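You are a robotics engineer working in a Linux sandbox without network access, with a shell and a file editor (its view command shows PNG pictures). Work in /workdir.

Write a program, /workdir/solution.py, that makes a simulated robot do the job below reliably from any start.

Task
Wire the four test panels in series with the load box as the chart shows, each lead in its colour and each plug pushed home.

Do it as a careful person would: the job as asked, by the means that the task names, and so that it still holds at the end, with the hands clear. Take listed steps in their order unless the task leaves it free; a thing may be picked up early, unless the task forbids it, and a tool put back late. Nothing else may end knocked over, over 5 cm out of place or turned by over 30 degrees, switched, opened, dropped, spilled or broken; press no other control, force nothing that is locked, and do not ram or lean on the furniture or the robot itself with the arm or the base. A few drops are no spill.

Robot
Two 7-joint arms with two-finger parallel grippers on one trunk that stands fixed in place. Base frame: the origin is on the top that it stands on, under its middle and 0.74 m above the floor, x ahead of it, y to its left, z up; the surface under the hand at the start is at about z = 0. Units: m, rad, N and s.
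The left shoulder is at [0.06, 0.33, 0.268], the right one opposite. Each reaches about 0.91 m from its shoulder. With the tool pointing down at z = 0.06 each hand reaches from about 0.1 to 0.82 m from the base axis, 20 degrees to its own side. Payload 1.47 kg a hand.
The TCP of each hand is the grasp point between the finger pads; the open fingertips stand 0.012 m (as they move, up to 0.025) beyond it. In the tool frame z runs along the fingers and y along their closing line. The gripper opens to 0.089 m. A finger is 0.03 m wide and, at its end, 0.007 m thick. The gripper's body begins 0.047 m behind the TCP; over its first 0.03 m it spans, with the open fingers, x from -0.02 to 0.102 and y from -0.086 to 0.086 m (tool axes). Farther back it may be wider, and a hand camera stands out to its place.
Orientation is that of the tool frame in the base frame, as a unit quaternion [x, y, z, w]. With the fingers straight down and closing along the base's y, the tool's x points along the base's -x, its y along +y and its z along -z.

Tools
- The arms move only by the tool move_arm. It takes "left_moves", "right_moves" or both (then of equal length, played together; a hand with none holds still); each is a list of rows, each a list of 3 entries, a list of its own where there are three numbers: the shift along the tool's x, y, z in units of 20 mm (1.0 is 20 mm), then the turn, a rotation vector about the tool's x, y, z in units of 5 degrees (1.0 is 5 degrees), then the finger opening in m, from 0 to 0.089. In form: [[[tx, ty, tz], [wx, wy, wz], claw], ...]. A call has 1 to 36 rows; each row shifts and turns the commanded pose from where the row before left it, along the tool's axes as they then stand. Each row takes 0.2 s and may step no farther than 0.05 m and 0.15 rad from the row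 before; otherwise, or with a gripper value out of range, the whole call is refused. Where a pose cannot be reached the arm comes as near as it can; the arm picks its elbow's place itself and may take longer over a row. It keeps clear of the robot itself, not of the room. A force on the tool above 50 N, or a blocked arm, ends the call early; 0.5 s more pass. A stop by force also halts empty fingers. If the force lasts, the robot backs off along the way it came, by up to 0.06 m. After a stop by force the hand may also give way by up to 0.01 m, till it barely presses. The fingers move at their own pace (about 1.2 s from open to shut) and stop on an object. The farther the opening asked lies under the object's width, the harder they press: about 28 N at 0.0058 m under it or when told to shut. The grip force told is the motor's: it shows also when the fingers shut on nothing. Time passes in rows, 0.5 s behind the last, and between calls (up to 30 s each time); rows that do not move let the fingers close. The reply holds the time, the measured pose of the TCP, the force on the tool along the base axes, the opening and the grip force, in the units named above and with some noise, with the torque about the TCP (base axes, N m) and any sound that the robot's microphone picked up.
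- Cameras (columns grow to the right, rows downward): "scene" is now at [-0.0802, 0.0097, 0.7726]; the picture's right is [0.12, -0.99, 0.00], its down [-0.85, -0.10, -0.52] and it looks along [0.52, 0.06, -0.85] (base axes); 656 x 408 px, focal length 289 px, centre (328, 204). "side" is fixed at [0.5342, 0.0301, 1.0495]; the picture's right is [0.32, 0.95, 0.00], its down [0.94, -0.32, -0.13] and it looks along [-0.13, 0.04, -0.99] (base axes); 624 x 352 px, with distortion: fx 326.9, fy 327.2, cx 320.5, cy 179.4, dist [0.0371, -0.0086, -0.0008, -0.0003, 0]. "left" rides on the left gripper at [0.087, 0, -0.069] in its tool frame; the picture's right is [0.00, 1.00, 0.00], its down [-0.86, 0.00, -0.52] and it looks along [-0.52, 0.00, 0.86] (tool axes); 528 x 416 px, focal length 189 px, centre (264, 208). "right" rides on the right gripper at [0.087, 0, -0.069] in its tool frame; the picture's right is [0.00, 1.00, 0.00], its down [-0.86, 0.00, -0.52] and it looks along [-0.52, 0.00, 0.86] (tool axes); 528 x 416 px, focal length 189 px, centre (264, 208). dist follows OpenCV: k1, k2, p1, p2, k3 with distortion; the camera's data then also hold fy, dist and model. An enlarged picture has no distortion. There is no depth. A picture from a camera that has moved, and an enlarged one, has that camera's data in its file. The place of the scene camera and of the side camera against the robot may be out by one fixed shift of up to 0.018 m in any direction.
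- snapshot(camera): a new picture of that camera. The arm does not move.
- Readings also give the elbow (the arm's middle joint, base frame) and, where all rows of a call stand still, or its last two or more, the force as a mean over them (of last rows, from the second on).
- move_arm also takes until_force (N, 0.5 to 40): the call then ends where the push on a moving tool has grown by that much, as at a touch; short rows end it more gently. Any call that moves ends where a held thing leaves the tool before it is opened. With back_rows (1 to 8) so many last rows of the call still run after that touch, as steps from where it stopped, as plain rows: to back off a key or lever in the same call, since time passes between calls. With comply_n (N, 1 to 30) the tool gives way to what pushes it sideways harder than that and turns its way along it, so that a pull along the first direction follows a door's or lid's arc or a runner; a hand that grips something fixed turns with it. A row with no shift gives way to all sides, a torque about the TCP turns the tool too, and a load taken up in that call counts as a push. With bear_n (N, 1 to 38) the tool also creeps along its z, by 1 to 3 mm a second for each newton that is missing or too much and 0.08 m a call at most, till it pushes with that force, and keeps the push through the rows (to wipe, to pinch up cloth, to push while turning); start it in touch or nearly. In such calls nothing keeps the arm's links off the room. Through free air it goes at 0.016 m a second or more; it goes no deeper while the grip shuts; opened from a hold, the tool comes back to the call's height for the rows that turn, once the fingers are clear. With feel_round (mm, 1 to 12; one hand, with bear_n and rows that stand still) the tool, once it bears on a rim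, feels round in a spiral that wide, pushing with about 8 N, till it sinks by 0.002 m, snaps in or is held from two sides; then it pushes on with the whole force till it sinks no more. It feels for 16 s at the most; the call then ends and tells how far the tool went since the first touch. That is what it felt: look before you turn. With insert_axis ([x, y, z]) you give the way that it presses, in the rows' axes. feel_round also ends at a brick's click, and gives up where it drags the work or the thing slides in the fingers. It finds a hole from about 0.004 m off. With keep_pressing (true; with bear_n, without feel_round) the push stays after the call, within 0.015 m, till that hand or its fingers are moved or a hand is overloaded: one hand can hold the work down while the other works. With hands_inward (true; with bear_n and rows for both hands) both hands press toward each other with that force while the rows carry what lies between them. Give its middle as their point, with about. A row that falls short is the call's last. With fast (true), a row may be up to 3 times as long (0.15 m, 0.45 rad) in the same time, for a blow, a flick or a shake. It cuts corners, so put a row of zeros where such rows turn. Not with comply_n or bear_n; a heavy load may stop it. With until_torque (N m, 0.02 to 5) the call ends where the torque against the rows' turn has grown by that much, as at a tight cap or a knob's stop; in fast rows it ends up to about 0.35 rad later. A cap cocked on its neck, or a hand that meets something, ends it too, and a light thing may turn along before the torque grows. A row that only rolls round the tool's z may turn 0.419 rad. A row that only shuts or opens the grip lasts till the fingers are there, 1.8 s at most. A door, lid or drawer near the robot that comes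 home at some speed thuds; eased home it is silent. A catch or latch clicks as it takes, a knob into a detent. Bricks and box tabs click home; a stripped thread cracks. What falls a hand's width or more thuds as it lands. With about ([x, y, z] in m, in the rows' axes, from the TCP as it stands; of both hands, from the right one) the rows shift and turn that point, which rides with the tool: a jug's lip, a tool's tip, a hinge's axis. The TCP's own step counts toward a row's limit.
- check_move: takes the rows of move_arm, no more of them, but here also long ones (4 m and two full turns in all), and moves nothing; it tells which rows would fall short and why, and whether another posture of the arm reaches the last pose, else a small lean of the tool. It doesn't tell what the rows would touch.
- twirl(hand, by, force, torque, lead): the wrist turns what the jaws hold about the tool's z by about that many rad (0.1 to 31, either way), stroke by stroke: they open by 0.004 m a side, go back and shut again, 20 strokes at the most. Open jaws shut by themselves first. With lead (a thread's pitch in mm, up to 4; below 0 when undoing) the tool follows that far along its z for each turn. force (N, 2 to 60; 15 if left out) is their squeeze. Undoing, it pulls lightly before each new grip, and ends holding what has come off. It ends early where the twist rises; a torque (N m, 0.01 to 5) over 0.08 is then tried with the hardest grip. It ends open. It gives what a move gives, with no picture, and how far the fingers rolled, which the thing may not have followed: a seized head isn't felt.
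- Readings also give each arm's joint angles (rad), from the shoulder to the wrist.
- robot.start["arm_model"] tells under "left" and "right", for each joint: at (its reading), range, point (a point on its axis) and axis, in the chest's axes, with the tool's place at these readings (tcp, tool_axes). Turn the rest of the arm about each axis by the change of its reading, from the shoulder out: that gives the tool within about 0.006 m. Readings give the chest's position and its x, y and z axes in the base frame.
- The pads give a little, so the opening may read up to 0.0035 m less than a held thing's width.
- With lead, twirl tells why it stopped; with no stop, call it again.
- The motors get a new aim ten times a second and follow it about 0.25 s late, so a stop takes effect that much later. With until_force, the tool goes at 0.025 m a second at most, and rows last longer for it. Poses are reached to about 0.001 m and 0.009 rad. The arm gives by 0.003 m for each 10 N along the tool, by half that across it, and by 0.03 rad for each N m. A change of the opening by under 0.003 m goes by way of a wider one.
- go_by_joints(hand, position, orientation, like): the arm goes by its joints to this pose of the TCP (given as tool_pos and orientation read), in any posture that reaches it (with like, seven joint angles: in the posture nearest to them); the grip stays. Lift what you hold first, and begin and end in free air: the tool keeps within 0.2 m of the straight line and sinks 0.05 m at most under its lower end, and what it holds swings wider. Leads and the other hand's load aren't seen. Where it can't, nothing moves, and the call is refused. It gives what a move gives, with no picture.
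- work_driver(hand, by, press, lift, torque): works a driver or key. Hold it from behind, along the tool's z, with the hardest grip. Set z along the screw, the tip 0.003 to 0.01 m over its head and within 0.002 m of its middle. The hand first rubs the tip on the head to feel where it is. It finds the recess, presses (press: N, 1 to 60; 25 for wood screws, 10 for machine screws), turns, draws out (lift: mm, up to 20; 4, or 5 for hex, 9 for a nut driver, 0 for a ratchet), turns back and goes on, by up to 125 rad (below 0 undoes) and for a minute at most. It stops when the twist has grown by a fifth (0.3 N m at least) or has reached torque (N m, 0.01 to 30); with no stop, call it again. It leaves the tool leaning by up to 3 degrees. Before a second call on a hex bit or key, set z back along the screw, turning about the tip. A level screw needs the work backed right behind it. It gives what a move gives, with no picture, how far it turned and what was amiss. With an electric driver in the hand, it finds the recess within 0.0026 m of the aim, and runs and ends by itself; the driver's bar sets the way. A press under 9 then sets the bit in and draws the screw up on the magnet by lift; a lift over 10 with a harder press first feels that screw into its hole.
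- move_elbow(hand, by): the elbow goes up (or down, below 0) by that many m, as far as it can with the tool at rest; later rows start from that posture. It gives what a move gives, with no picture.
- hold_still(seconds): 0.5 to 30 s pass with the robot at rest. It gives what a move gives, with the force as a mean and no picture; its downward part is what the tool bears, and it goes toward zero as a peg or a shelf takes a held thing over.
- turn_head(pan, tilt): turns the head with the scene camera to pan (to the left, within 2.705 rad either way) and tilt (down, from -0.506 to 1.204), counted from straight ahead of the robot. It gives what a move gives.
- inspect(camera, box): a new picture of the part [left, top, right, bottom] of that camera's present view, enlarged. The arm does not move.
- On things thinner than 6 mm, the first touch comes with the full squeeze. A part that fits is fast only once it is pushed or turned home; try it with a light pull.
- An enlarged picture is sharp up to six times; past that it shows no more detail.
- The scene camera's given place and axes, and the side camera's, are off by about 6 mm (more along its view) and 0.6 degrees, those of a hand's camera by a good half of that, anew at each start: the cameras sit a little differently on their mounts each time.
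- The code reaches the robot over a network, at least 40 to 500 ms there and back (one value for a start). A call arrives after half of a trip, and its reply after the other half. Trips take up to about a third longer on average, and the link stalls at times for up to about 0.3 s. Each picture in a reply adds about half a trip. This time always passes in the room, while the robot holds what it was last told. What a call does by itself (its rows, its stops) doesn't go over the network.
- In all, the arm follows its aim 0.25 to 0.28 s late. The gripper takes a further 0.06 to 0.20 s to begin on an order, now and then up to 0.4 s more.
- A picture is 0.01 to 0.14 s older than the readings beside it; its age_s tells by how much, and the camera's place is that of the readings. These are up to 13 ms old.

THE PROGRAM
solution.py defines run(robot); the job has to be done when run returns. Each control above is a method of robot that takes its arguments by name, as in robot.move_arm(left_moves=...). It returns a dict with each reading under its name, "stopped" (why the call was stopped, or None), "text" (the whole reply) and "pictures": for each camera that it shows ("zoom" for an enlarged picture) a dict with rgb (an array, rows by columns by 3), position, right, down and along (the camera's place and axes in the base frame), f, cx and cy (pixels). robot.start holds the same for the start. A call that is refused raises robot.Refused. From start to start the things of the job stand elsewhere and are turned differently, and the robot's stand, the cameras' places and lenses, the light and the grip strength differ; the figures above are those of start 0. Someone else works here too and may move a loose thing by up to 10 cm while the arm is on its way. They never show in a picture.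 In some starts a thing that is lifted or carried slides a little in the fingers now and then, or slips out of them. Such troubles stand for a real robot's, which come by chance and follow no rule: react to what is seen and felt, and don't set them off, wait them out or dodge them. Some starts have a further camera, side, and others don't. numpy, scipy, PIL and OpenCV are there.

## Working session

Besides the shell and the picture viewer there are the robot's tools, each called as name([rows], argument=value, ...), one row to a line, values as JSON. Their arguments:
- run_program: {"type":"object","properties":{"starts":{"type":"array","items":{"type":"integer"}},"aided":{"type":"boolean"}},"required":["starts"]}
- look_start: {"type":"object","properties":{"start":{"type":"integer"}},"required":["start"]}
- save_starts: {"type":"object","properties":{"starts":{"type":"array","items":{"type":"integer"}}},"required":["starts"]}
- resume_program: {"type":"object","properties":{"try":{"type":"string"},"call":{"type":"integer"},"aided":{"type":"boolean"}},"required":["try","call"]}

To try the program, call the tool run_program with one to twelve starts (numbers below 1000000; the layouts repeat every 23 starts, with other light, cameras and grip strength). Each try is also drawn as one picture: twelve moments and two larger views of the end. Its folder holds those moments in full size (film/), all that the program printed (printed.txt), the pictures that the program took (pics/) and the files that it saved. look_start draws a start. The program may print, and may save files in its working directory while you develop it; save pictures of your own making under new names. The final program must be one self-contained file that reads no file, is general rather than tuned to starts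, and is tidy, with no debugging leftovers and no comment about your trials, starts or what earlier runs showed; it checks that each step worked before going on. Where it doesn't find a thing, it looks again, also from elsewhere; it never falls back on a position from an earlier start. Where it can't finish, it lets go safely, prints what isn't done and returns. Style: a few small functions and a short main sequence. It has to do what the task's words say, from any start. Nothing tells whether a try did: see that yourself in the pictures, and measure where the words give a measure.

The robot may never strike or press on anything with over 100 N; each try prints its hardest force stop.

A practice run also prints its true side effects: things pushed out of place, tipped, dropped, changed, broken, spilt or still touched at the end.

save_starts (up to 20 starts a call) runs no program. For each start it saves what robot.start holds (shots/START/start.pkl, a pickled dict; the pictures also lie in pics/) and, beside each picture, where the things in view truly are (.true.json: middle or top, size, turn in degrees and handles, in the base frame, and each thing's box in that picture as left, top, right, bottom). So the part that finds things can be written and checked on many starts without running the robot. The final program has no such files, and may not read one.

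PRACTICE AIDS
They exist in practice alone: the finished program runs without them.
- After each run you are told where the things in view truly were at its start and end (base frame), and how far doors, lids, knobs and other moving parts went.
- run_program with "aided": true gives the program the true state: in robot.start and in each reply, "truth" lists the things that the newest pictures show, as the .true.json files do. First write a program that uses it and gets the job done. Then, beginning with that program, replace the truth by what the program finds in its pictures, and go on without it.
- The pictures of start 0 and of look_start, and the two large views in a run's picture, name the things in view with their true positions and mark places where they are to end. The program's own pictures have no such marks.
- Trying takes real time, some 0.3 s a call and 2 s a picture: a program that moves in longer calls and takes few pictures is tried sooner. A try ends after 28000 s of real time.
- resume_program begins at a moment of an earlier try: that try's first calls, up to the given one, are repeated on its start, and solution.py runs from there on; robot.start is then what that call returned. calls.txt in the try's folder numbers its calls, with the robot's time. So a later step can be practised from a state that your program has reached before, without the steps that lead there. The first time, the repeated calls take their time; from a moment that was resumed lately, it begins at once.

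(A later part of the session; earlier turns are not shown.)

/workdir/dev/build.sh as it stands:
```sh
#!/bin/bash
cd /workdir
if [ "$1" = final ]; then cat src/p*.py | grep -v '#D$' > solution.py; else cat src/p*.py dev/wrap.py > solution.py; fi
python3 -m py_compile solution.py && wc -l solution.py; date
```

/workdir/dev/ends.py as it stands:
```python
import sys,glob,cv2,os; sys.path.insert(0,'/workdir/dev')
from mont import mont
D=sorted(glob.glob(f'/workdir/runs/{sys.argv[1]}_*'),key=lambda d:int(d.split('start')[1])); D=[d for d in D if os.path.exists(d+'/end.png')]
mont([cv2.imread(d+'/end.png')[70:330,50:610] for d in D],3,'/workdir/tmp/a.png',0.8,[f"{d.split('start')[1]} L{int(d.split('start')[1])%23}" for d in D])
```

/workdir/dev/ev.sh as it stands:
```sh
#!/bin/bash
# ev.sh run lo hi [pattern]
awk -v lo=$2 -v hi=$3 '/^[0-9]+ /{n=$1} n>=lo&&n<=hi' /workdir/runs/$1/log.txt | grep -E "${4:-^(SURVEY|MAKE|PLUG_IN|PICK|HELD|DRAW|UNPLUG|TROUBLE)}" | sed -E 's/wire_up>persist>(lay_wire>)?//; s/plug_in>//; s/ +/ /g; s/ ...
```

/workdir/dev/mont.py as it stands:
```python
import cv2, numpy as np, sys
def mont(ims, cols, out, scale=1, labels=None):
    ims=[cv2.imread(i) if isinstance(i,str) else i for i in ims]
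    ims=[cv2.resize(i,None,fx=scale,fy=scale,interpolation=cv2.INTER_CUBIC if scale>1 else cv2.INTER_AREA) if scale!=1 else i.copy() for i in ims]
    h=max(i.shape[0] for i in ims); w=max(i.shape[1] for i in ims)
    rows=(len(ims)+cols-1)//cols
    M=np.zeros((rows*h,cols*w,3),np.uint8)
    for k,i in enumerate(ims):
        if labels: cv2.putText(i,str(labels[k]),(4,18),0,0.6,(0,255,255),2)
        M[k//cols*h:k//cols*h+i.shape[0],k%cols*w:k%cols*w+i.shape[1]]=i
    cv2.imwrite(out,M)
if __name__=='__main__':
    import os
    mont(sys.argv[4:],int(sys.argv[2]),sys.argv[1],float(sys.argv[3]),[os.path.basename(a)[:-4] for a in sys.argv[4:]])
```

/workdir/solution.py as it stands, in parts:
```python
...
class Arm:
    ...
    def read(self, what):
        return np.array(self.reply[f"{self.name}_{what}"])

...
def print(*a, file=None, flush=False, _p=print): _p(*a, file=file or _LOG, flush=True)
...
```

run_program(starts=[162,163,164,165,166,167,168,169,173,176,179,181])

```text
start 162: the program ran to its end; ended at 714 s after 351 calls; force stops 0; side effects: none; picture: runs/023_start162/film.png
truly, at the start (base frame, m): red lead middle [0.243, 0.34, 0.003]; red plug middle [0.33, 0.438, 0.007], turned -69.0 degrees; red plug middle [0.373, 0.326, 0.007], turned -69.0 degrees; blue lead middle [0.214, 0.124, 0.003]; blue plug middle [0.332, 0.179, 0.007], turned -92.0 degrees; blue plug middle [0.327, 0.06, 0.007], turned -91.0 degrees; blue lead middle [0.279, 0.028, 0.003]; blue plug middle [0.394, 0.089, 0.007], turned -89.0 degrees; blue plug middle [0.396, -0.031, 0.007], turned -89.0 degrees; blue lead middle [0.243, -0.18, 0.003]; blue plug middle [0.332, -0.083, 0.007], turned -73.0 degrees; blue plug middle [0.372, -0.196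, 0.007], turned -70.0 degrees; black lead middle [0.169, -0.183, 0.003]; black plug middle [0.286, -0.136, 0.007], turned -96.0 degrees; black plug middle [0.283, -0.252, 0.007], turned -95.0 degrees
truly, at the end (base frame, m): red lead middle [0.359, 0.211, 0.021]; red plug middle [0.456, 0.347, 0.034], turned -90.0 degrees; red plug middle [0.456, 0.077, 0.034], turned -90.0 degrees; blue lead middle [0.348, 0.223, 0.016]; blue plug middle [0.456, 0.289, 0.034], turned -90.0 degrees; blue plug middle [0.456, 0.212, 0.034], turned -90.0 degrees; blue lead middle [0.356, 0.069, 0.017]; blue plug middle [0.456, 0.154, 0.034], turned -90.0 degrees; blue plug middle [0.456, -0.058, 0.034], turned -90.0 degrees; blue lead middle [0.341, -0.151, 0.015]; blue plug middle [0.456, -0.116, 0.034], turned -90.0 degrees; blue plug middle [0.456, -0.193, 0.034], turned -90.0 degrees; black lead middle [0.359, -0.115, 0.021]; black plug middle [0.456, 0.019, 0.034], turned -90.0 degrees; black plug middle [0.456, -0.251, 0.034], turned -90.0 degrees

start 163: the program ran to its end; ended at 621 s after 312 calls; force stops 0; side effects: none; picture: runs/023_start163/film.png
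truly, at the start (base frame, m): red lead middle [0.221, 0.425, 0.003]; red plug middle [0.35, 0.445, 0.007], turned -108.0 degrees; red plug middle [0.312, 0.332, 0.007], turned -108.0 degrees; blue lead middle [0.16, 0.163, 0.003]; blue plug middle [0.279, 0.216, 0.007], turned -93.0 degrees; blue plug middle [0.272, 0.096, 0.007], turned -93.0 degrees; blue lead middle [0.177, 0.024, 0.003]; blue plug middle [0.306, 0.049, 0.007], turned -106.0 degrees; blue plug middle [0.27, -0.066, 0.007], turned -101.0 degrees; blue lead middle [0.153, -0.079, 0.004]; blue plug middle [0.255, 0.0, 0.007], turned -81.0 degrees; blue plug middle [0.279, -0.119, 0.007], turned -79.0 degrees; black lead middle [0.24, -0.436, 0.003]; black plug middle [0.321, -0.333, 0.007], turned -66.0 degrees; black plug middle [0.37, -0.443, 0.007], turned -66.0 degrees
truly, at the end (base frame, m): red lead middle [0.259, 0.162, 0.021]; red plug middle [0.356, 0.297, 0.034], turned -90.0 degrees; red plug middle [0.356, 0.027, 0.034], turned -90.0 degrees; blue lead middle [0.241, 0.199, 0.015]; blue plug middle [0.356, 0.239, 0.034], turned -90.0 degrees; blue plug middle [0.356, 0.162, 0.034], turned -90.0 degrees; blue lead middle [0.249, -0.002, 0.015]; blue plug middle [0.356, 0.104, 0.034], turned -90.0 degrees; blue plug middle [0.356, -0.108, 0.034], turned -90.0 degrees; blue lead middle [0.241, -0.201, 0.015]; blue plug middle [0.356, -0.166, 0.034], turned -90.0 degrees; blue plug middle [0.356, -0.243, 0.034], turned -90.0 degrees; black lead middle [0.259, -0.166, 0.021]; black plug middle [0.356, -0.031, 0.034], turned -90.0 degrees; black plug middle [0.356, -0.301, 0.034], turned -90.0 degrees

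start 164: the program ran to its end; ended at 646 s after 322 calls; force stops 0; side effects: none; picture: runs/023_start164/film.png
truly, at the start (base frame, m): red lead middle [0.221, 0.354, 0.003]; red plug middle [0.334, 0.419, 0.007], turned -87.0 degrees; red plug middle [0.34, 0.299, 0.007], turned -87.0 degrees; blue lead middle [0.185, 0.085, 0.004]; blue plug middle [0.302, 0.152, 0.007], turned -90.0 degrees; blue plug middle [0.297, -0.003, 0.007], turned -102.0 degrees; blue lead middle [0.257, -0.018, 0.003]; blue plug middle [0.348, 0.073, 0.007], turned -74.0 degrees; blue plug middle [0.387, -0.042, 0.007], turned -74.0 degrees; blue lead middle [0.223, -0.12, 0.004]; blue plug middle [0.307, -0.019, 0.007], turned -67.0 degrees; blue plug middle [0.353, -0.13, 0.007], turned -67.0 degrees; black lead middle [0.273, -0.279, 0.003]; black plug middle [0.403, -0.291, 0.007], turned -123.0 degrees; black plug middle [0.338, -0.392, 0.007], turned -123.0 degrees
truly, at the end (base frame, m): red lead middle [0.359, 0.162, 0.02]; red plug middle [0.456, 0.297, 0.034], turned -90.0 degrees; red plug middle [0.456, 0.027, 0.034], turned -90.0 degrees; blue lead middle [0.341, 0.202, 0.014]; blue plug middle [0.456, 0.239, 0.034], turned -90.0 degrees; blue plug middle [0.456, 0.162, 0.034], turned -90.0 degrees; blue lead middle [0.349, -0.001, 0.015]; blue plug middle [0.456, 0.104, 0.034], turned -90.0 degrees; blue plug middle [0.456, -0.108, 0.034], turned -90.0 degrees; blue lead middle [0.343, -0.21, 0.014]; blue plug middle [0.456, -0.166, 0.034], turned -90.0 degrees; blue plug middle [0.456, -0.243, 0.034], turned -90.0 degrees; black lead middle [0.359, -0.165, 0.02]; black plug middle [0.456, -0.031, 0.034], turned -90.0 degrees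; black plug middle [0.456, -0.301, 0.034], turned -90.0 degrees

start 165: the program ran to its end; ended at 688 s after 346 calls; force stops 0; side effects: none; picture: runs/023_start165/film.png
truly, at the start (base frame, m): red lead middle [0.332, 0.447, 0.003]; red plug middle [0.462, 0.44, 0.007], turned -120.0 degrees; red plug middle [0.402, 0.337, 0.007], turned -120.0 degrees; blue lead middle [0.239, 0.059, 0.003]; blue plug middle [0.326, 0.154, 0.007], turned -70.0 degrees; blue plug middle [0.37, 0.043, 0.007], turned -71.0 degrees; blue lead middle [0.253, 0.037, 0.004]; blue plug middle [0.373, 0.095, 0.007], turned -90.0 degrees; blue plug middle [0.365, -0.025, 0.007], turned -89.0 degrees; blue lead middle [0.245, -0.101, 0.003]; blue plug middle [0.372, -0.071, 0.007], turned -104.0 degrees; blue plug middle [0.343, -0.188, 0.007], turned -100.0 degrees; black lead middle [0.277, -0.222, 0.004]; black plug middle [0.387, -0.149, 0.007], turned -82.0 degrees; black plug middle [0.398, -0.268, 0.007], turned -86.0 degrees
truly, at the end (base frame, m): red lead middle [0.359, 0.212, 0.022]; red plug middle [0.456, 0.347, 0.034], turned -90.0 degrees; red plug middle [0.456, 0.077, 0.034], turned -90.0 degrees; blue lead middle [0.349, 0.22, 0.016]; blue plug middle [0.456, 0.289, 0.034], turned -90.0 degrees; blue plug middle [0.456, 0.212, 0.034], turned -90.0 degrees; blue lead middle [0.354, 0.067, 0.017]; blue plug middle [0.456, 0.154, 0.034], turned -90.0 degrees; blue plug middle [0.456, -0.058, 0.034], turned -90.0 degrees; blue lead middle [0.343, -0.158, 0.014]; blue plug middle [0.456, -0.116, 0.034], turned -90.0 degrees; blue plug middle [0.456, -0.193, 0.034], turned -90.0 degrees; black lead middle [0.359, -0.116, 0.02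]; black plug middle [0.456, 0.019, 0.034], turned -90.0 degrees; black plug middle [0.456, -0.251, 0.034], turned -90.0 degrees

start 166: the program ran to its end; ended at 716 s after 355 calls; force stops 0; side effects: none; picture: runs/023_start166/film.png
truly, at the start (base frame, m): red lead middle [0.358, 0.362, 0.003]; red plug middle [0.433, 0.47, 0.007], turned -62.0 degrees; red plug middle [0.489, 0.364, 0.007], turned -62.0 degrees; blue lead middle [0.15, -0.003, 0.003]; blue plug middle [0.224, 0.105, 0.007], turned -62.0 degrees; blue plug middle [0.281, -0.001, 0.007], turned -62.0 degrees; blue lead middle [0.239, -0.191, 0.003]; blue plug middle [0.277, -0.07, 0.007], turned -52.0 degrees; blue plug middle [0.38, -0.168, 0.007], turned -53.0 degrees; blue lead middle [0.234, -0.196, 0.004]; blue plug middle [0.346, -0.119, 0.007], turned -80.0 degrees; blue plug middle [0.35, -0.236, 0.007], turned -76.0 degrees; black lead middle [0.231, -0.379, 0.003]; black plug middle [0.339, -0.306, 0.007], turned -83.0 degrees; black plug middle [0.354, -0.425, 0.007], turned -83.0 degrees
truly, at the end (base frame, m): red lead middle [0.309, 0.163, 0.019]; red plug middle [0.406, 0.297, 0.034], turned -90.0 degrees; red plug middle [0.406, 0.027, 0.034], turned -90.0 degrees; blue lead middle [0.306, 0.17, 0.018]; blue plug middle [0.406, 0.239, 0.034], turned -90.0 degrees; blue plug middle [0.406, 0.162, 0.034], turned -90.0 degrees; blue lead middle [0.299, -0.001, 0.015]; blue plug middle [0.406, 0.104, 0.034], turned -90.0 degrees; blue plug middle [0.406, -0.108, 0.034], turned -90.0 degrees; blue lead middle [0.291, -0.202, 0.015]; blue plug middle [0.406, -0.166, 0.034], turned -90.0 degrees; blue plug middle [0.406, -0.243, 0.034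], turned -90.0 degrees; black lead middle [0.309, -0.165, 0.021]; black plug middle [0.406, -0.031, 0.034], turned -90.0 degrees; black plug middle [0.406, -0.301, 0.034], turned -90.0 degrees

start 167: the program ran to its end; ended at 755 s after 328 calls; force stops 0; side effects: none; picture: runs/023_start167/film.png
truly, at the start (base frame, m): red lead middle [0.255, 0.331, 0.003]; red plug middle [0.347, 0.423, 0.007], turned -72.0 degrees; red plug middle [0.384, 0.309, 0.007], turned -72.0 degrees; blue lead middle [0.298, 0.078, 0.003]; blue plug middle [0.409, 0.144, 0.007], turned -86.0 degrees; blue plug middle [0.419, 0.024, 0.007], turned -85.0 degrees; blue lead middle [0.295, 0.061, 0.004]; blue plug middle [0.425, 0.087, 0.007], turned -107.0 degrees; blue plug middle [0.388, -0.029, 0.007], turned -102.0 degrees; blue lead middle [0.235, -0.14, 0.003]; blue plug middle [0.364, -0.119, 0.007], turned -108.0 degrees; blue plug middle [0.327, -0.233, 0.007], turned -108.0 degrees; black lead middle [0.347, -0.386, 0.003]; black plug middle [0.414, -0.275, 0.007], turned -58.0 degrees; black plug middle [0.477, -0.376, 0.007], turned -58.0 degrees
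truly, at the end (base frame, m): red lead middle [0.359, 0.161, 0.022]; red plug middle [0.456, 0.297, 0.034], turned -90.0 degrees; red plug middle [0.456, 0.027, 0.034], turned -90.0 degrees; blue lead middle [0.348, 0.172, 0.016]; blue plug middle [0.456, 0.239, 0.034], turned -90.0 degrees; blue plug middle [0.456, 0.162, 0.034], turned -90.0 degrees; blue lead middle [0.355, 0.018, 0.017]; blue plug middle [0.456, 0.104, 0.034], turned -90.0 degrees; blue plug middle [0.456, -0.108, 0.034], turned -90.0 degrees; blue lead middle [0.341, -0.201, 0.015]; blue plug middle [0.456, -0.166, 0.034], turned -90.0 degrees; blue plug middle [0.456, -0.243, 0.034], turned -90.0 degrees; black lead middle [0.359, -0.166, 0.021]; black plug middle [0.456, -0.031, 0.034], turned -90.0 degrees; black plug middle [0.456, -0.301, 0.034], turned -90.0 degrees

start 168: the program ran to its end; ended at 818 s after 336 calls; force stops 0; side effects: none; picture: runs/023_start168/film.png
truly, at the start (base frame, m): red lead middle [0.305, 0.271, 0.003]; red plug middle [0.418, 0.336, 0.007], turned -87.0 degrees; red plug middle [0.424, 0.216, 0.007], turned -87.0 degrees; blue lead middle [0.225, 0.0, 0.005]; blue plug middle [0.319, 0.072, 0.007], turned -82.0 degrees; blue plug middle [0.36, -0.025, 0.007], turned -80.0 degrees; blue lead middle [0.272, -0.017, 0.003]; blue plug middle [0.403, 0.018, 0.007], turned -103.0 degrees; blue plug middle [0.368, -0.093, 0.007], turned -96.0 degrees; blue lead middle [0.232, -0.13, 0.003]; blue plug middle [0.362, -0.148, 0.007], turned -122.0 degrees; blue plug middle [0.293, -0.245, 0.007], turned -126.0 degrees; black lead middle [0.304, -0.401, 0.003]; black plug middle [0.424, -0.351, 0.007], turned -95.0 degrees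; black plug middle [0.414, -0.471, 0.007], turned -95.0 degrees
truly, at the end (base frame, m): red lead middle [0.359, 0.112, 0.02]; red plug middle [0.456, 0.247, 0.034], turned -90.0 degrees; red plug middle [0.456, -0.023, 0.034], turned -90.0 degrees; blue lead middle [0.342, 0.144, 0.015]; blue plug middle [0.456, 0.189, 0.034], turned -90.0 degrees; blue plug middle [0.456, 0.112, 0.034], turned -90.0 degrees; blue lead middle [0.364, -0.076, 0.019]; blue plug middle [0.456, 0.054, 0.034], turned -90.0 degrees; blue plug middle [0.456, -0.158, 0.034], turned -90.0 degrees; blue lead middle [0.354, -0.243, 0.02]; blue plug middle [0.456, -0.216, 0.034], turned -90.0 degrees; blue plug middle [0.456, -0.293, 0.034], turned -90.0 degrees; black lead middle [0.359, -0.216, 0.019]; black plug middle [0.456, -0.081, 0.034], turned -90.0 degrees; black plug middle [0.456, -0.351, 0.034], turned -90.0 degrees

start 169: the program ran to its end; ended at 691 s after 350 calls; force stops 0; side effects: none; picture: runs/023_start169/film.png
truly, at the start (base frame, m): red lead middle [0.348, 0.445, 0.003]; red plug middle [0.479, 0.451, 0.007], turned -115.0 degrees; red plug middle [0.428, 0.342, 0.007], turned -115.0 degrees; blue lead middle [0.284, 0.12, 0.003]; blue plug middle [0.342, 0.237, 0.007], turned -54.0 degrees; blue plug middle [0.413, 0.14, 0.007], turned -54.0 degrees; blue lead middle [0.298, -0.02, 0.003]; blue plug middle [0.412, 0.043, 0.007], turned -88.0 degrees; blue plug middle [0.416, -0.077, 0.007], turned -88.0 degrees; blue lead middle [0.219, -0.148, 0.003]; blue plug middle [0.34, -0.098, 0.007], turned -95.0 degrees; blue plug middle [0.329, -0.217, 0.007], turned -95.0 degrees; black lead middle [0.242, -0.36, 0.003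]; black plug middle [0.332, -0.265, 0.007], turned -70.0 degrees; black plug middle [0.372, -0.378, 0.007], turned -70.0 degrees
truly, at the end (base frame, m): red lead middle [0.359, 0.162, 0.021]; red plug middle [0.456, 0.297, 0.034], turned -90.0 degrees; red plug middle [0.456, 0.027, 0.034], turned -90.0 degrees; blue lead middle [0.341, 0.197, 0.015]; blue plug middle [0.456, 0.239, 0.034], turned -90.0 degrees; blue plug middle [0.456, 0.162, 0.034], turned -90.0 degrees; blue lead middle [0.349, -0.002, 0.015]; blue plug middle [0.456, 0.104, 0.034], turned -90.0 degrees; blue plug middle [0.456, -0.108, 0.034], turned -90.0 degrees; blue lead middle [0.343, -0.209, 0.014]; blue plug middle [0.456, -0.166, 0.034], turned -90.0 degrees; blue plug middle [0.456, -0.243, 0.034], turned -90.0 degrees; black lead middle [0.36, -0.165, 0.02]; black plug middle [0.456, -0.031, 0.034], turned -90.0 degrees; black plug middle [0.456, -0.301, 0.034], turned -90.0 degrees

start 173: the program ran to its end; ended at 745 s after 327 calls; force stops 0; side effects: none; picture: runs/023_start173/film.png
truly, at the start (base frame, m): red lead middle [0.366, 0.467, 0.003]; red plug middle [0.496, 0.454, 0.007], turned -123.0 degrees; red plug middle [0.43, 0.354, 0.007], turned -123.0 degrees; blue lead middle [0.266, 0.255, 0.003]; blue plug middle [0.396, 0.245, 0.007], turned -122.0 degrees; blue plug middle [0.335, 0.145, 0.007], turned -120.0 degrees; blue lead middle [0.296, 0.078, 0.003]; blue plug middle [0.423, 0.109, 0.007], turned -103.0 degrees; blue plug middle [0.395, -0.007, 0.007], turned -103.0 degrees; blue lead middle [0.232, -0.201, 0.003]; blue plug middle [0.332, -0.117, 0.007], turned -77.0 degrees; blue plug middle [0.359, -0.234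, 0.007], turned -77.0 degrees; black lead middle [0.324, -0.446, 0.003]; black plug middle [0.38, -0.328, 0.007], turned -53.0 degrees; black plug middle [0.452, -0.424, 0.007], turned -53.0 degrees
truly, at the end (base frame, m): red lead middle [0.359, 0.162, 0.021]; red plug middle [0.456, 0.297, 0.034], turned -90.0 degrees; red plug middle [0.456, 0.027, 0.034], turned -90.0 degrees; blue lead middle [0.341, 0.197, 0.015]; blue plug middle [0.456, 0.239, 0.034], turned -90.0 degrees; blue plug middle [0.456, 0.162, 0.034], turned -90.0 degrees; blue lead middle [0.349, -0.001, 0.015]; blue plug middle [0.456, 0.104, 0.034], turned -90.0 degrees; blue plug middle [0.456, -0.108, 0.034], turned -90.0 degrees; blue lead middle [0.341, -0.2, 0.015]; blue plug middle [0.456, -0.166, 0.034], turned -90.0 degrees; blue plug middle [0.456, -0.243, 0.034], turned -90.0 degrees; black lead middle [0.359, -0.166, 0.021]; black plug middle [0.456, -0.031, 0.034], turned -90.0 degrees; black plug middle [0.456, -0.301, 0.034], turned -90.0 degrees

start 176: the program ran to its end; ended at 772 s after 375 calls; force stops 0; side effects: none; picture: runs/023_start176/film.png
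truly, at the start (base frame, m): red lead middle [0.283, 0.238, 0.003]; red plug middle [0.391, 0.311, 0.007], turned -82.0 degrees; red plug middle [0.406, 0.192, 0.007], turned -83.0 degrees; blue lead middle [0.248, 0.208, 0.004]; blue plug middle [0.38, 0.236, 0.007], turned -102.0 degrees; blue plug middle [0.341, 0.126, 0.007], turned -101.0 degrees; blue lead middle [0.277, -0.081, 0.004]; blue plug middle [0.408, -0.043, 0.007], turned -97.0 degrees; blue plug middle [0.374, -0.167, 0.007], turned -103.0 degrees; blue lead middle [0.284, -0.211, 0.003]; blue plug middle [0.378, -0.12, 0.007], turned -78.0 degrees; blue plug middle [0.412, -0.237, 0.007], turned -74.0 degrees; black lead middle [0.172, -0.204, 0.003]; black plug middle [0.299, -0.178, 0.007], turned -103.0 degrees; black plug middle [0.271, -0.283, 0.007], turned -102.0 degrees
truly, at the end (base frame, m): red lead middle [0.359, 0.161, 0.02]; red plug middle [0.456, 0.297, 0.034], turned -90.0 degrees; red plug middle [0.456, 0.027, 0.034], turned -90.0 degrees; blue lead middle [0.341, 0.201, 0.016]; blue plug middle [0.456, 0.239, 0.034], turned -90.0 degrees; blue plug middle [0.456, 0.162, 0.034], turned -90.0 degrees; blue lead middle [0.349, -0.001, 0.016]; blue plug middle [0.456, 0.104, 0.034], turned -90.0 degrees; blue plug middle [0.456, -0.108, 0.034], turned -90.0 degrees; blue lead middle [0.359, -0.175, 0.019]; blue plug middle [0.456, -0.166, 0.034], turned -90.0 degrees; blue plug middle [0.456, -0.243, 0.034], turned -90.0 degrees; black lead middle [0.359, -0.166, 0.019]; black plug middle [0.456, -0.031, 0.034], turned -90.0 degrees; black plug middle [0.456, -0.301, 0.034], turned -90.0 degrees

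start 179: the program ran to its end; ended at 748 s after 318 calls; force stops 0; side effects: none; picture: runs/023_start179/film.png
truly, at the start (base frame, m): red lead middle [0.285, 0.372, 0.003]; red plug middle [0.415, 0.386, 0.007], turned -111.0 degrees; red plug middle [0.372, 0.274, 0.007], turned -111.0 degrees; blue lead middle [0.304, 0.176, 0.003]; blue plug middle [0.427, 0.22, 0.007], turned -98.0 degrees; blue plug middle [0.41, 0.101, 0.007], turned -98.0 degrees; blue lead middle [0.278, 0.023, 0.003]; blue plug middle [0.403, 0.061, 0.007], turned -100.0 degrees; blue plug middle [0.382, -0.057, 0.007], turned -100.0 degrees; blue lead middle [0.288, -0.015, 0.004]; blue plug middle [0.418, -0.013, 0.007], turned -117.0 degrees; blue plug middle [0.365, -0.121, 0.007], turned -116.0 degrees; black lead middle [0.257, -0.334, 0.003]; black plug middle [0.387, -0.314, 0.007], turned -109.0 degrees; black plug middle [0.348, -0.428, 0.007], turned -109.0 degrees
truly, at the end (base frame, m): red lead middle [0.359, 0.162, 0.021]; red plug middle [0.456, 0.297, 0.034], turned -90.0 degrees; red plug middle [0.456, 0.027, 0.034], turned -90.0 degrees; blue lead middle [0.341, 0.199, 0.015]; blue plug middle [0.456, 0.239, 0.034], turned -90.0 degrees; blue plug middle [0.456, 0.162, 0.034], turned -90.0 degrees; blue lead middle [0.349, -0.001, 0.015]; blue plug middle [0.456, 0.104, 0.034], turned -90.0 degrees; blue plug middle [0.456, -0.108, 0.034], turned -90.0 degrees; blue lead middle [0.341, -0.2, 0.015]; blue plug middle [0.456, -0.166, 0.034], turned -90.0 degrees; blue plug middle [0.456, -0.243, 0.034], turned -90.0 degrees; black lead middle [0.359, -0.165, 0.021]; black plug middle [0.456, -0.031, 0.034], turned -89.0 degrees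; black plug middle [0.456, -0.301, 0.034], turned -90.0 degrees

start 181: the program ran to its end; ended at 714 s after 339 calls; force stops 0; side effects: none; picture: runs/023_start181/film.png
truly, at the start (base frame, m): red lead middle [0.269, 0.43, 0.003]; red plug middle [0.399, 0.43, 0.007], turned -118.0 degrees; red plug middle [0.344, 0.324, 0.007], turned -118.0 degrees; blue lead middle [0.246, 0.145, 0.004]; blue plug middle [0.36, 0.208, 0.007], turned -89.0 degrees; blue plug middle [0.363, 0.088, 0.007], turned -89.0 degrees; blue lead middle [0.268, 0.077, 0.003]; blue plug middle [0.381, 0.142, 0.007], turned -87.0 degrees; blue plug middle [0.387, 0.022, 0.007], turned -87.0 degrees; blue lead middle [0.267, -0.08, 0.003]; blue plug middle [0.39, -0.034, 0.007], turned -97.0 degrees; blue plug middle [0.375, -0.154, 0.007], turned -97.0 degrees; black lead middle [0.295, -0.315, 0.003]; black plug middle [0.412, -0.257, 0.007], turned -91.0 degrees; black plug middle [0.411, -0.377, 0.007], turned -91.0 degrees
truly, at the end (base frame, m): red lead middle [0.359, 0.161, 0.021]; red plug middle [0.456, 0.297, 0.034], turned -90.0 degrees; red plug middle [0.456, 0.027, 0.034], turned -90.0 degrees; blue lead middle [0.341, 0.198, 0.015]; blue plug middle [0.456, 0.239, 0.034], turned -90.0 degrees; blue plug middle [0.456, 0.162, 0.034], turned -90.0 degrees; blue lead middle [0.349, -0.001, 0.015]; blue plug middle [0.456, 0.104, 0.034], turned -90.0 degrees; blue plug middle [0.456, -0.108, 0.034], turned -90.0 degrees; blue lead middle [0.354, -0.198, 0.02]; blue plug middle [0.456, -0.166, 0.034], turned -90.0 degrees; blue plug middle [0.456, -0.243, 0.034], turned -90.0 degrees; black lead middle [0.359, -0.168, 0.018];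 black plug middle [0.456, -0.031, 0.034], turned -89.0 degrees; black plug middle [0.456, -0.301, 0.034], turned -90.0 degrees
```

```bash
cd /workdir && python3 dev/sum.py 023 | cut -c1-400; python3 dev/ends.py 023
```

```text
162 ends: calls 351 real 1379 cpu 178 F22 ey0.45 out (-0.5, 0.1) MAKE WAY [36, 50]
163 ends: calls 312 real 1216 cpu 163 F22 ey0.47 out (-0.6, 0.2) 
164 ends: calls 322 real 1293 cpu 164 F20 ey0.41 out (-0.4, 0.4) 
165 ends: calls 346 real 1381 cpu 172 F22 ey0.47 out (-0.6, 0.2) MAKE WAY [36, 50]
166 ends: calls 355 real 1421 cpu 182 F21 ey0.44 out (-0.6, 0.2) DRAW OUT [188, 222]
167 ends: calls 328 real 1429 cpu 179 F22 ey0.43 out (-0.6, 0.1) DRAW OUT [244]
168 ends: calls 336 real 1466 cpu 180 F21 ey0.46 out (-0.5, -0.0) MAKE WAY [32]; DRAW OUT [165]
169 ends: calls 350 real 1372 cpu 174 F23 ey0.46 out (-0.6, 0.9) MAKE WAY [36]; DRAW OUT [222]
173 ends: calls 327 real 1373 cpu 170 F21 ey0.40 out (-0.4, 0.6) DRAW OUT [201]
176 ends: calls 375 real 1470 cpu 205 F22 ey0.59 out (-0.7, 0.1) MAKE WAY [32, 45, 62, 65]; no arm gets there [62, 65]; a lead got caught or slipped out while i [284]; DRAW OUT [294]
179 ends: calls 318 real 1334 cpu 163 F22 ey0.46 out (-0.7, 0.2) 
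181 ends: calls 339 real 1359 cpu 171 F22 ey0.45 out (-0.5, 0.1) MAKE WAY [36]
```

View /workdir/tmp/a.png

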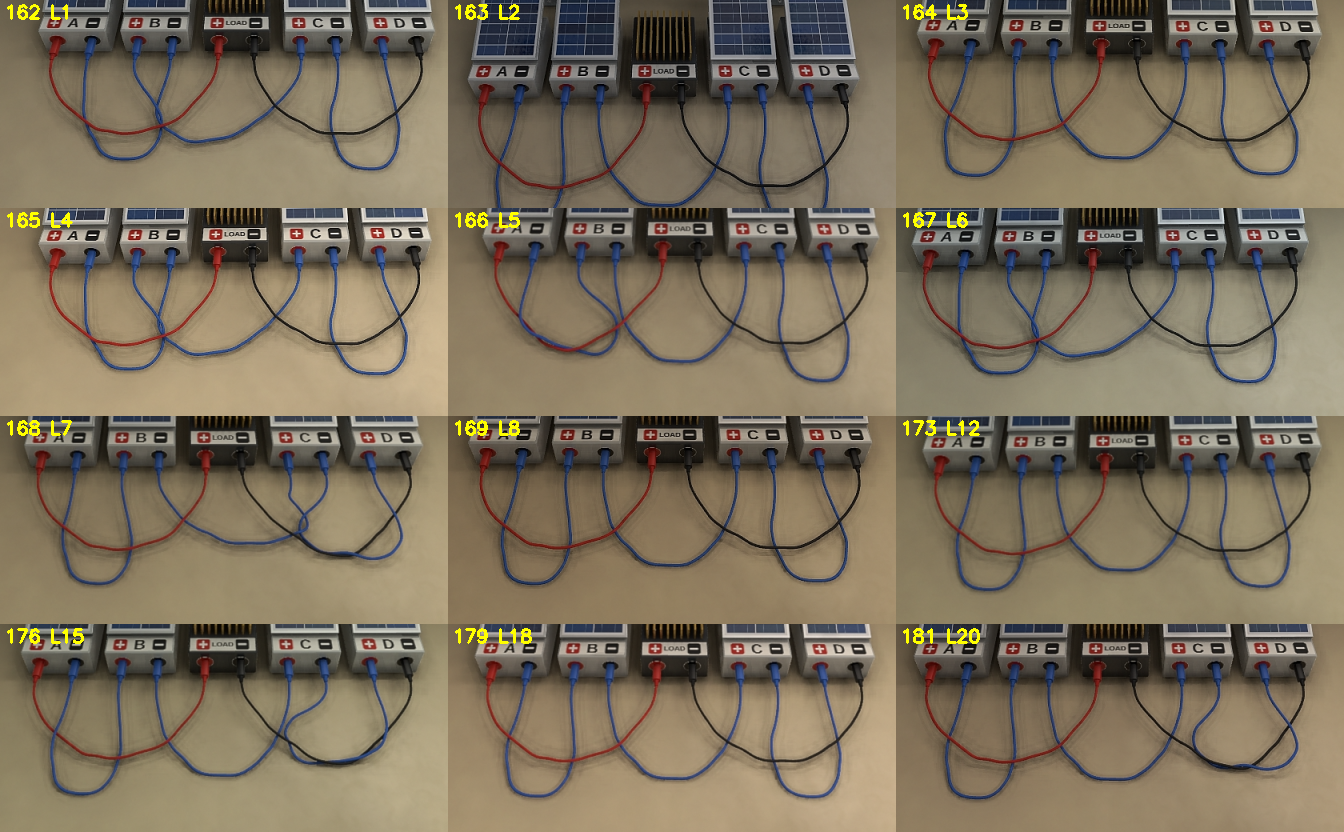

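```bash
cd /workdir && dev/ev.sh 023_start176 28 70; dev/ev.sh 023_start176 270 312 '^[A-Z]|move|swing' 260 | cut -c1-260
```

```text
SURVEY 32 [1.44-1.41 c5 L384 m24] 
MAKE WAY red [0.193 0.313] 0.4
PICK 34 score 1.41 (0.0, 0.0, 0.0) 
SURVEY 45 [1.42-1.41 c5 L384 m25] 
MAKE WAY red [0.194 0.4 ] 0.31
PICK 47 score 1.41 (0.0, 0.0, 0.0) 
SURVEY 58 [1.43-1.42 c6 L384 m23] 
SURVEY 62 [1.40-1.27 c5 L380 m23] 
MAKE WAY black [0.174 0.279] 0.4
TROUBLE no arm gets there
SURVEY 65 [1.41-1.27 c6 L384 m23] 
MAKE WAY black [0.175 0.28 ] 0.4
TROUBLE no arm gets there
SURVEY 68 [1.41-1.27 c6 L384 m23] 
271 let_go>move><genexpr> R t=566.5 [0.4467, -0.3006, 0.0822] yaw 0.2 F [-0.2, -0.7, -0.3] w 0.0249 ey -0.3258 {'until_force': 8} 
272 let_go>rise>move><genexpr> R t=567.7 [0.446, -0.302, 0.15] yaw 0.2 F [0.4, 0.1, 0.3] w 0.0249 ey -0.3328 
273 survey>map_table>swing_camera>swing R t=569.6 [0.3202, -0.2479, 0.4808] yaw 0.2 F [0.0, -0.8, -0.3] w 0.0249 ey -0.3589 
SURVEY 275 [9-1.23 c5 L384 m24] extra [1.22, 1.12, 1.01]
PLUG_IN black [ 0.3046 -0.1601] 21 -> 5
276 pick>swing R t=576.2 [0.2999, -0.1613, 0.1504] yaw 21.1 F [-0.7, 0.0, 0.5] w 0.0249 ey -0.3885 
PICK 277 score 1.13 (0.0, -0.015, 0.025) 
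278 pick>grip_plug>move><genexpr> R t=578.8 [0.3064, -0.1768, 0.0716] yaw 19.3 F [0.3, 0.3, 0.2] w 0.0249 ey -0.3536 
279 pick>grip_plug>settle>move><genexpr> R t=579.6 [0.307, -0.1754, 0.072] yaw 19.8 F [0.0, -1.1, 0.3] w 0.0249 ey -0.3483 
280 pick>grip_plug>move><genexpr> R t=583.0 [0.3016, -0.1616, 0.0308] yaw 19.3 F [0.0, 0.2, -0.2] w 0.0249 ey -0.3194 {'until_force': 5} 
282 pick>grip_plug>move><genexpr> R t=589.5 [0.3019, -0.1616, 0.031] yaw 19.3 F [0.4, 0.3, -0.6] w 0.0128 ey -0.3212 {'until_force': 6} ['stopped in row 2 (right hand): the held thing left the tool; the commanded pose is now the']
283 carry>move><genexpr> R t=594.5 [0.32, -0.1141, 0.0809] yaw 12.2 F [-0.1, 0.0, -1.0] w 0.0139 ey -0.3235 {'until_force': 5} ['stopped in row 8 (right hand): the force on the tool changed by as much as was asked; the ']
284 carry>move><genexpr> R t=595.7 [0.3147, -0.1302, 0.0815] yaw 12.2 F [-0.2, -0.8, -0.7] w 0.0137 ey -0.3311 
Trying again: a lead got caught or slipped out while it was carried.
TROUBLE a lead got caught or slipped out while it was carried
285 free_hand>lay_down>move><genexpr> R t=598.8 [0.3149, -0.1307, 0.0303] yaw 12.2 F [-0.8, -1.1, 1.6] w 0.0138 ey -0.3021 {'until_force': 3} ['stopped in row 11 (right hand): the force on the tool changed by as much as was asked; the']
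287 free_hand>lay_down>let_go>move><genexpr> R t=602.7 [0.3028, -0.1329, 0.082] yaw 12.2 F [-0.9, -0.3, -0.5] w 0.0249 ey -0.339 {'until_force': 8} 
288 free_hand>lay_down>let_go>rise>move><genexpr> R t=603.9 [0.3023, -0.1328, 0.1501] yaw 12.2 F [-0.9, -0.6, -0.9] w 0.0249 ey -0.3692 
289 survey>map_table>swing_camera>swing R t=605.8 [0.3208, -0.249, 0.4806] yaw -0.1 F [0.5, -0.3, 0.7] w 0.0249 ey -0.359 
SURVEY 291 [9-x c4 L384 m21] [1.24-x c22 L384 m21] extra [1.21, 1.12]
292 survey>map_table>swing_camera>swing R t=611.6 [0.431, -0.3891, 0.4812] yaw -0.1 F [-0.2, 0.2, 0.7] w 0.0249 ey -0.3296 
SURVEY 294 [9-1.32 c5 L380 m24] 
PLUG_IN black [ 0.3202 -0.1286] 36 -> 5
DRAW OUT 16 [ 0.251 -0.189] 0.7999512739687129
295 draw_out>grip_cable>swing R t=619.0 [0.2503, -0.1887, 0.1498] yaw 45.6 F [0.0, 0.5, 0.5] w 0.0249 ey -0.4301 
296 draw_out>grip_cable>move><genexpr> R t=620.2 [0.2507, -0.1888, 0.0814] yaw 46.2 F [0.1, -0.1, -0.6] w 0.016 ey -0.4004 
297 draw_out>grip_cable>move><genexpr> R t=623.9 [0.2518, -0.1888, 0.0261] yaw 46.0 F [0.0, 0.4, -1.0] w 0.016 ey -0.3489 {'until_force': 4} 
299 draw_out>put_aside>carry>move><genexpr> R t=632.2 [0.2476, -0.2727, 0.0822] yaw 0.3 F [0.4, -0.1, 0.1] w 0.0032 ey -0.3797 {'until_force': 5} 
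300 draw_out>put_aside>lay_down>move><genexpr> R t=636.0 [0.2483, -0.273, 0.0283] yaw 0.3 F [-1.0, -0.7, 0.5] w 0.0032 ey -0.5535 {'until_force': 3} 
302 draw_out>put_aside>lay_down>let_go>move><genexpr> R t=640.5 [0.237, -0.2731, 0.0816] yaw 0.3 F [-0.3, 0.5, 0.1] w 0.025 ey -0.5711 {'until_force': 8} 
303 draw_out>put_aside>lay_down>let_go>rise>move><genexpr> R t=641.8 [0.2372, -0.2733, 0.1499] yaw 0.5 F [-0.3, -0.3, 0.3] w 0.025 ey -0.5852 
304 survey>map_table>swing_camera>swing R t=643.9 [0.3208, -0.248, 0.4808] yaw 0.1 F [0.3, 0.3, -0.4] w 0.025 ey -0.3598 
SURVEY 306 [9-1.30 c6 L380 m23] extra [1.2, 1.09, 1.03]
PLUG_IN black [ 0.3349 -0.2432] 15 -> 5
307 pick>swing R t=650.6 [0.3299, -0.2444, 0.1501] yaw 14.6 F [-0.1, 1.3, 0.7] w 0.025 ey -0.3625 
PICK 308 score 1.13 (0.016, 0.01, 0.0) 
309 pick>grip_plug>move><genexpr> R t=653.2 [0.3449, -0.2299, 0.071] yaw 14.1 F [0.5, -0.3, 0.7] w 0.025 ey -0.335 
310 pick>grip_plug>settle>move><genexpr> R t=654.0 [0.3452, -0.2294, 0.0723] yaw 13.6 F [-0.1, 0.4, -0.6] w 0.025 ey -0.3361 
311 pick>grip_plug>move><genexpr> R t=658.0 [0.3321, -0.2423, 0.0308] yaw 14.0 F [-0.1, 0.5, -0.4] w 0.025 ey -0.3301 {'until_force': 5} 
```

```bash
cd /workdir && dev/build.sh final && awk 'length>120{print FILENAME": "FNR": "length}' solution.py; grep -nE '\blog\(|log_|#D|open\(|truth|imwrite|pickle' solution.py | grep -v 'np\.log'; python3 -m pyflakes solution.py 2>&1 | head; grep -n '#' solution.py; python3 - <<'E'
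import ast,builtins,re
s=open('/workdir/solution.py').read(); t=ast.parse(s)
stored={n.id for n in ast.walk(t) if isinstance(n,ast.Name) and isinstance(n.ctx,ast.Store)}|{n.name for n in ast.walk(t) if isinstance(n,(ast.FunctionDef,ast.ClassDef,ast.ExceptHandler))}|{n.arg for n in ast.walk(t) if isinstance(n,ast.arg)}|{(n.asname or n.name) for n in ast.walk(t) if isinstance(n,ast.alias)}
print('undefined',{n.id for n in ast.walk(t) if isinstance(n,ast.Name)}-stored-set(dir(builtins)))
print('unused',[n for n in stored if n and len(re.findall(r'\b'+n+r'\b',s))<2])
E
tail -36 solution.py; md5sum solution.py
```

```text
1071 solution.py
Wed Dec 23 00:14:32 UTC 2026
python3.13: No module named pyflakes
12:# The row of boxes and the wall to its left, in m. The ten sockets are numbered from the left.
17:# The chart, the inner loops first.
20:# A plug, in m. Its place is the middle of its square body.
24:# The robot, in m.
61:# ---------------------------------------------------------------- arms and cameras
209:        # Close to its shoulder the arm cannot fold any further and throws its elbow outward.
250:# ---------------------------------------------------------------- the boxes
396:# ---------------------------------------------------------------- the leads
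585:# ---------------------------------------------------------------- handling a plug
750:# ---------------------------------------------------------------- the job
undefined set()
unused ['run']

    def clear_hands(self):
        self.free_hand()
        for arm in self.arms:
            arm.park()


def wire_up(bench):
    """Lays all leads, then goes over them until all are right. Gives the wires that were not seen to be."""
    bench.clear_hands()
    bench.row = find_row(bench.robot, bench.arms)
    for wire in WIRES[3:]:
        bench.persist(bench.make_way, wire, most=4)
    for wire in WIRES:
        bench.persist(bench.lay_wire, wire)
    for _ in range(3):
        doubtful = [wire for wire in WIRES if not bench.persist(bench.check_wire, wire, most=8)]
        if not doubtful:
            break
    return doubtful


def run(robot):
    bench, undone = Bench(robot), WIRES
    try:
        undone = wire_up(bench)
    except (Trouble, Stuck, robot.Refused) as trouble:
        print(f"Giving up: {trouble}.")
    try:
        bench.clear_hands()
    except (Trouble, Stuck, robot.Refused) as trouble:
        print(f"The hands are not parked: {trouble}.")
    for colour, first, second in undone:
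        print(f"Not done: the {colour} lead between sockets {first + 1} and {second + 1} from the left.")
    if not undone:
        print("All five leads are in and every plug is home.")
6e427ed58cf1ba5306143234461aa947  solution.py
```

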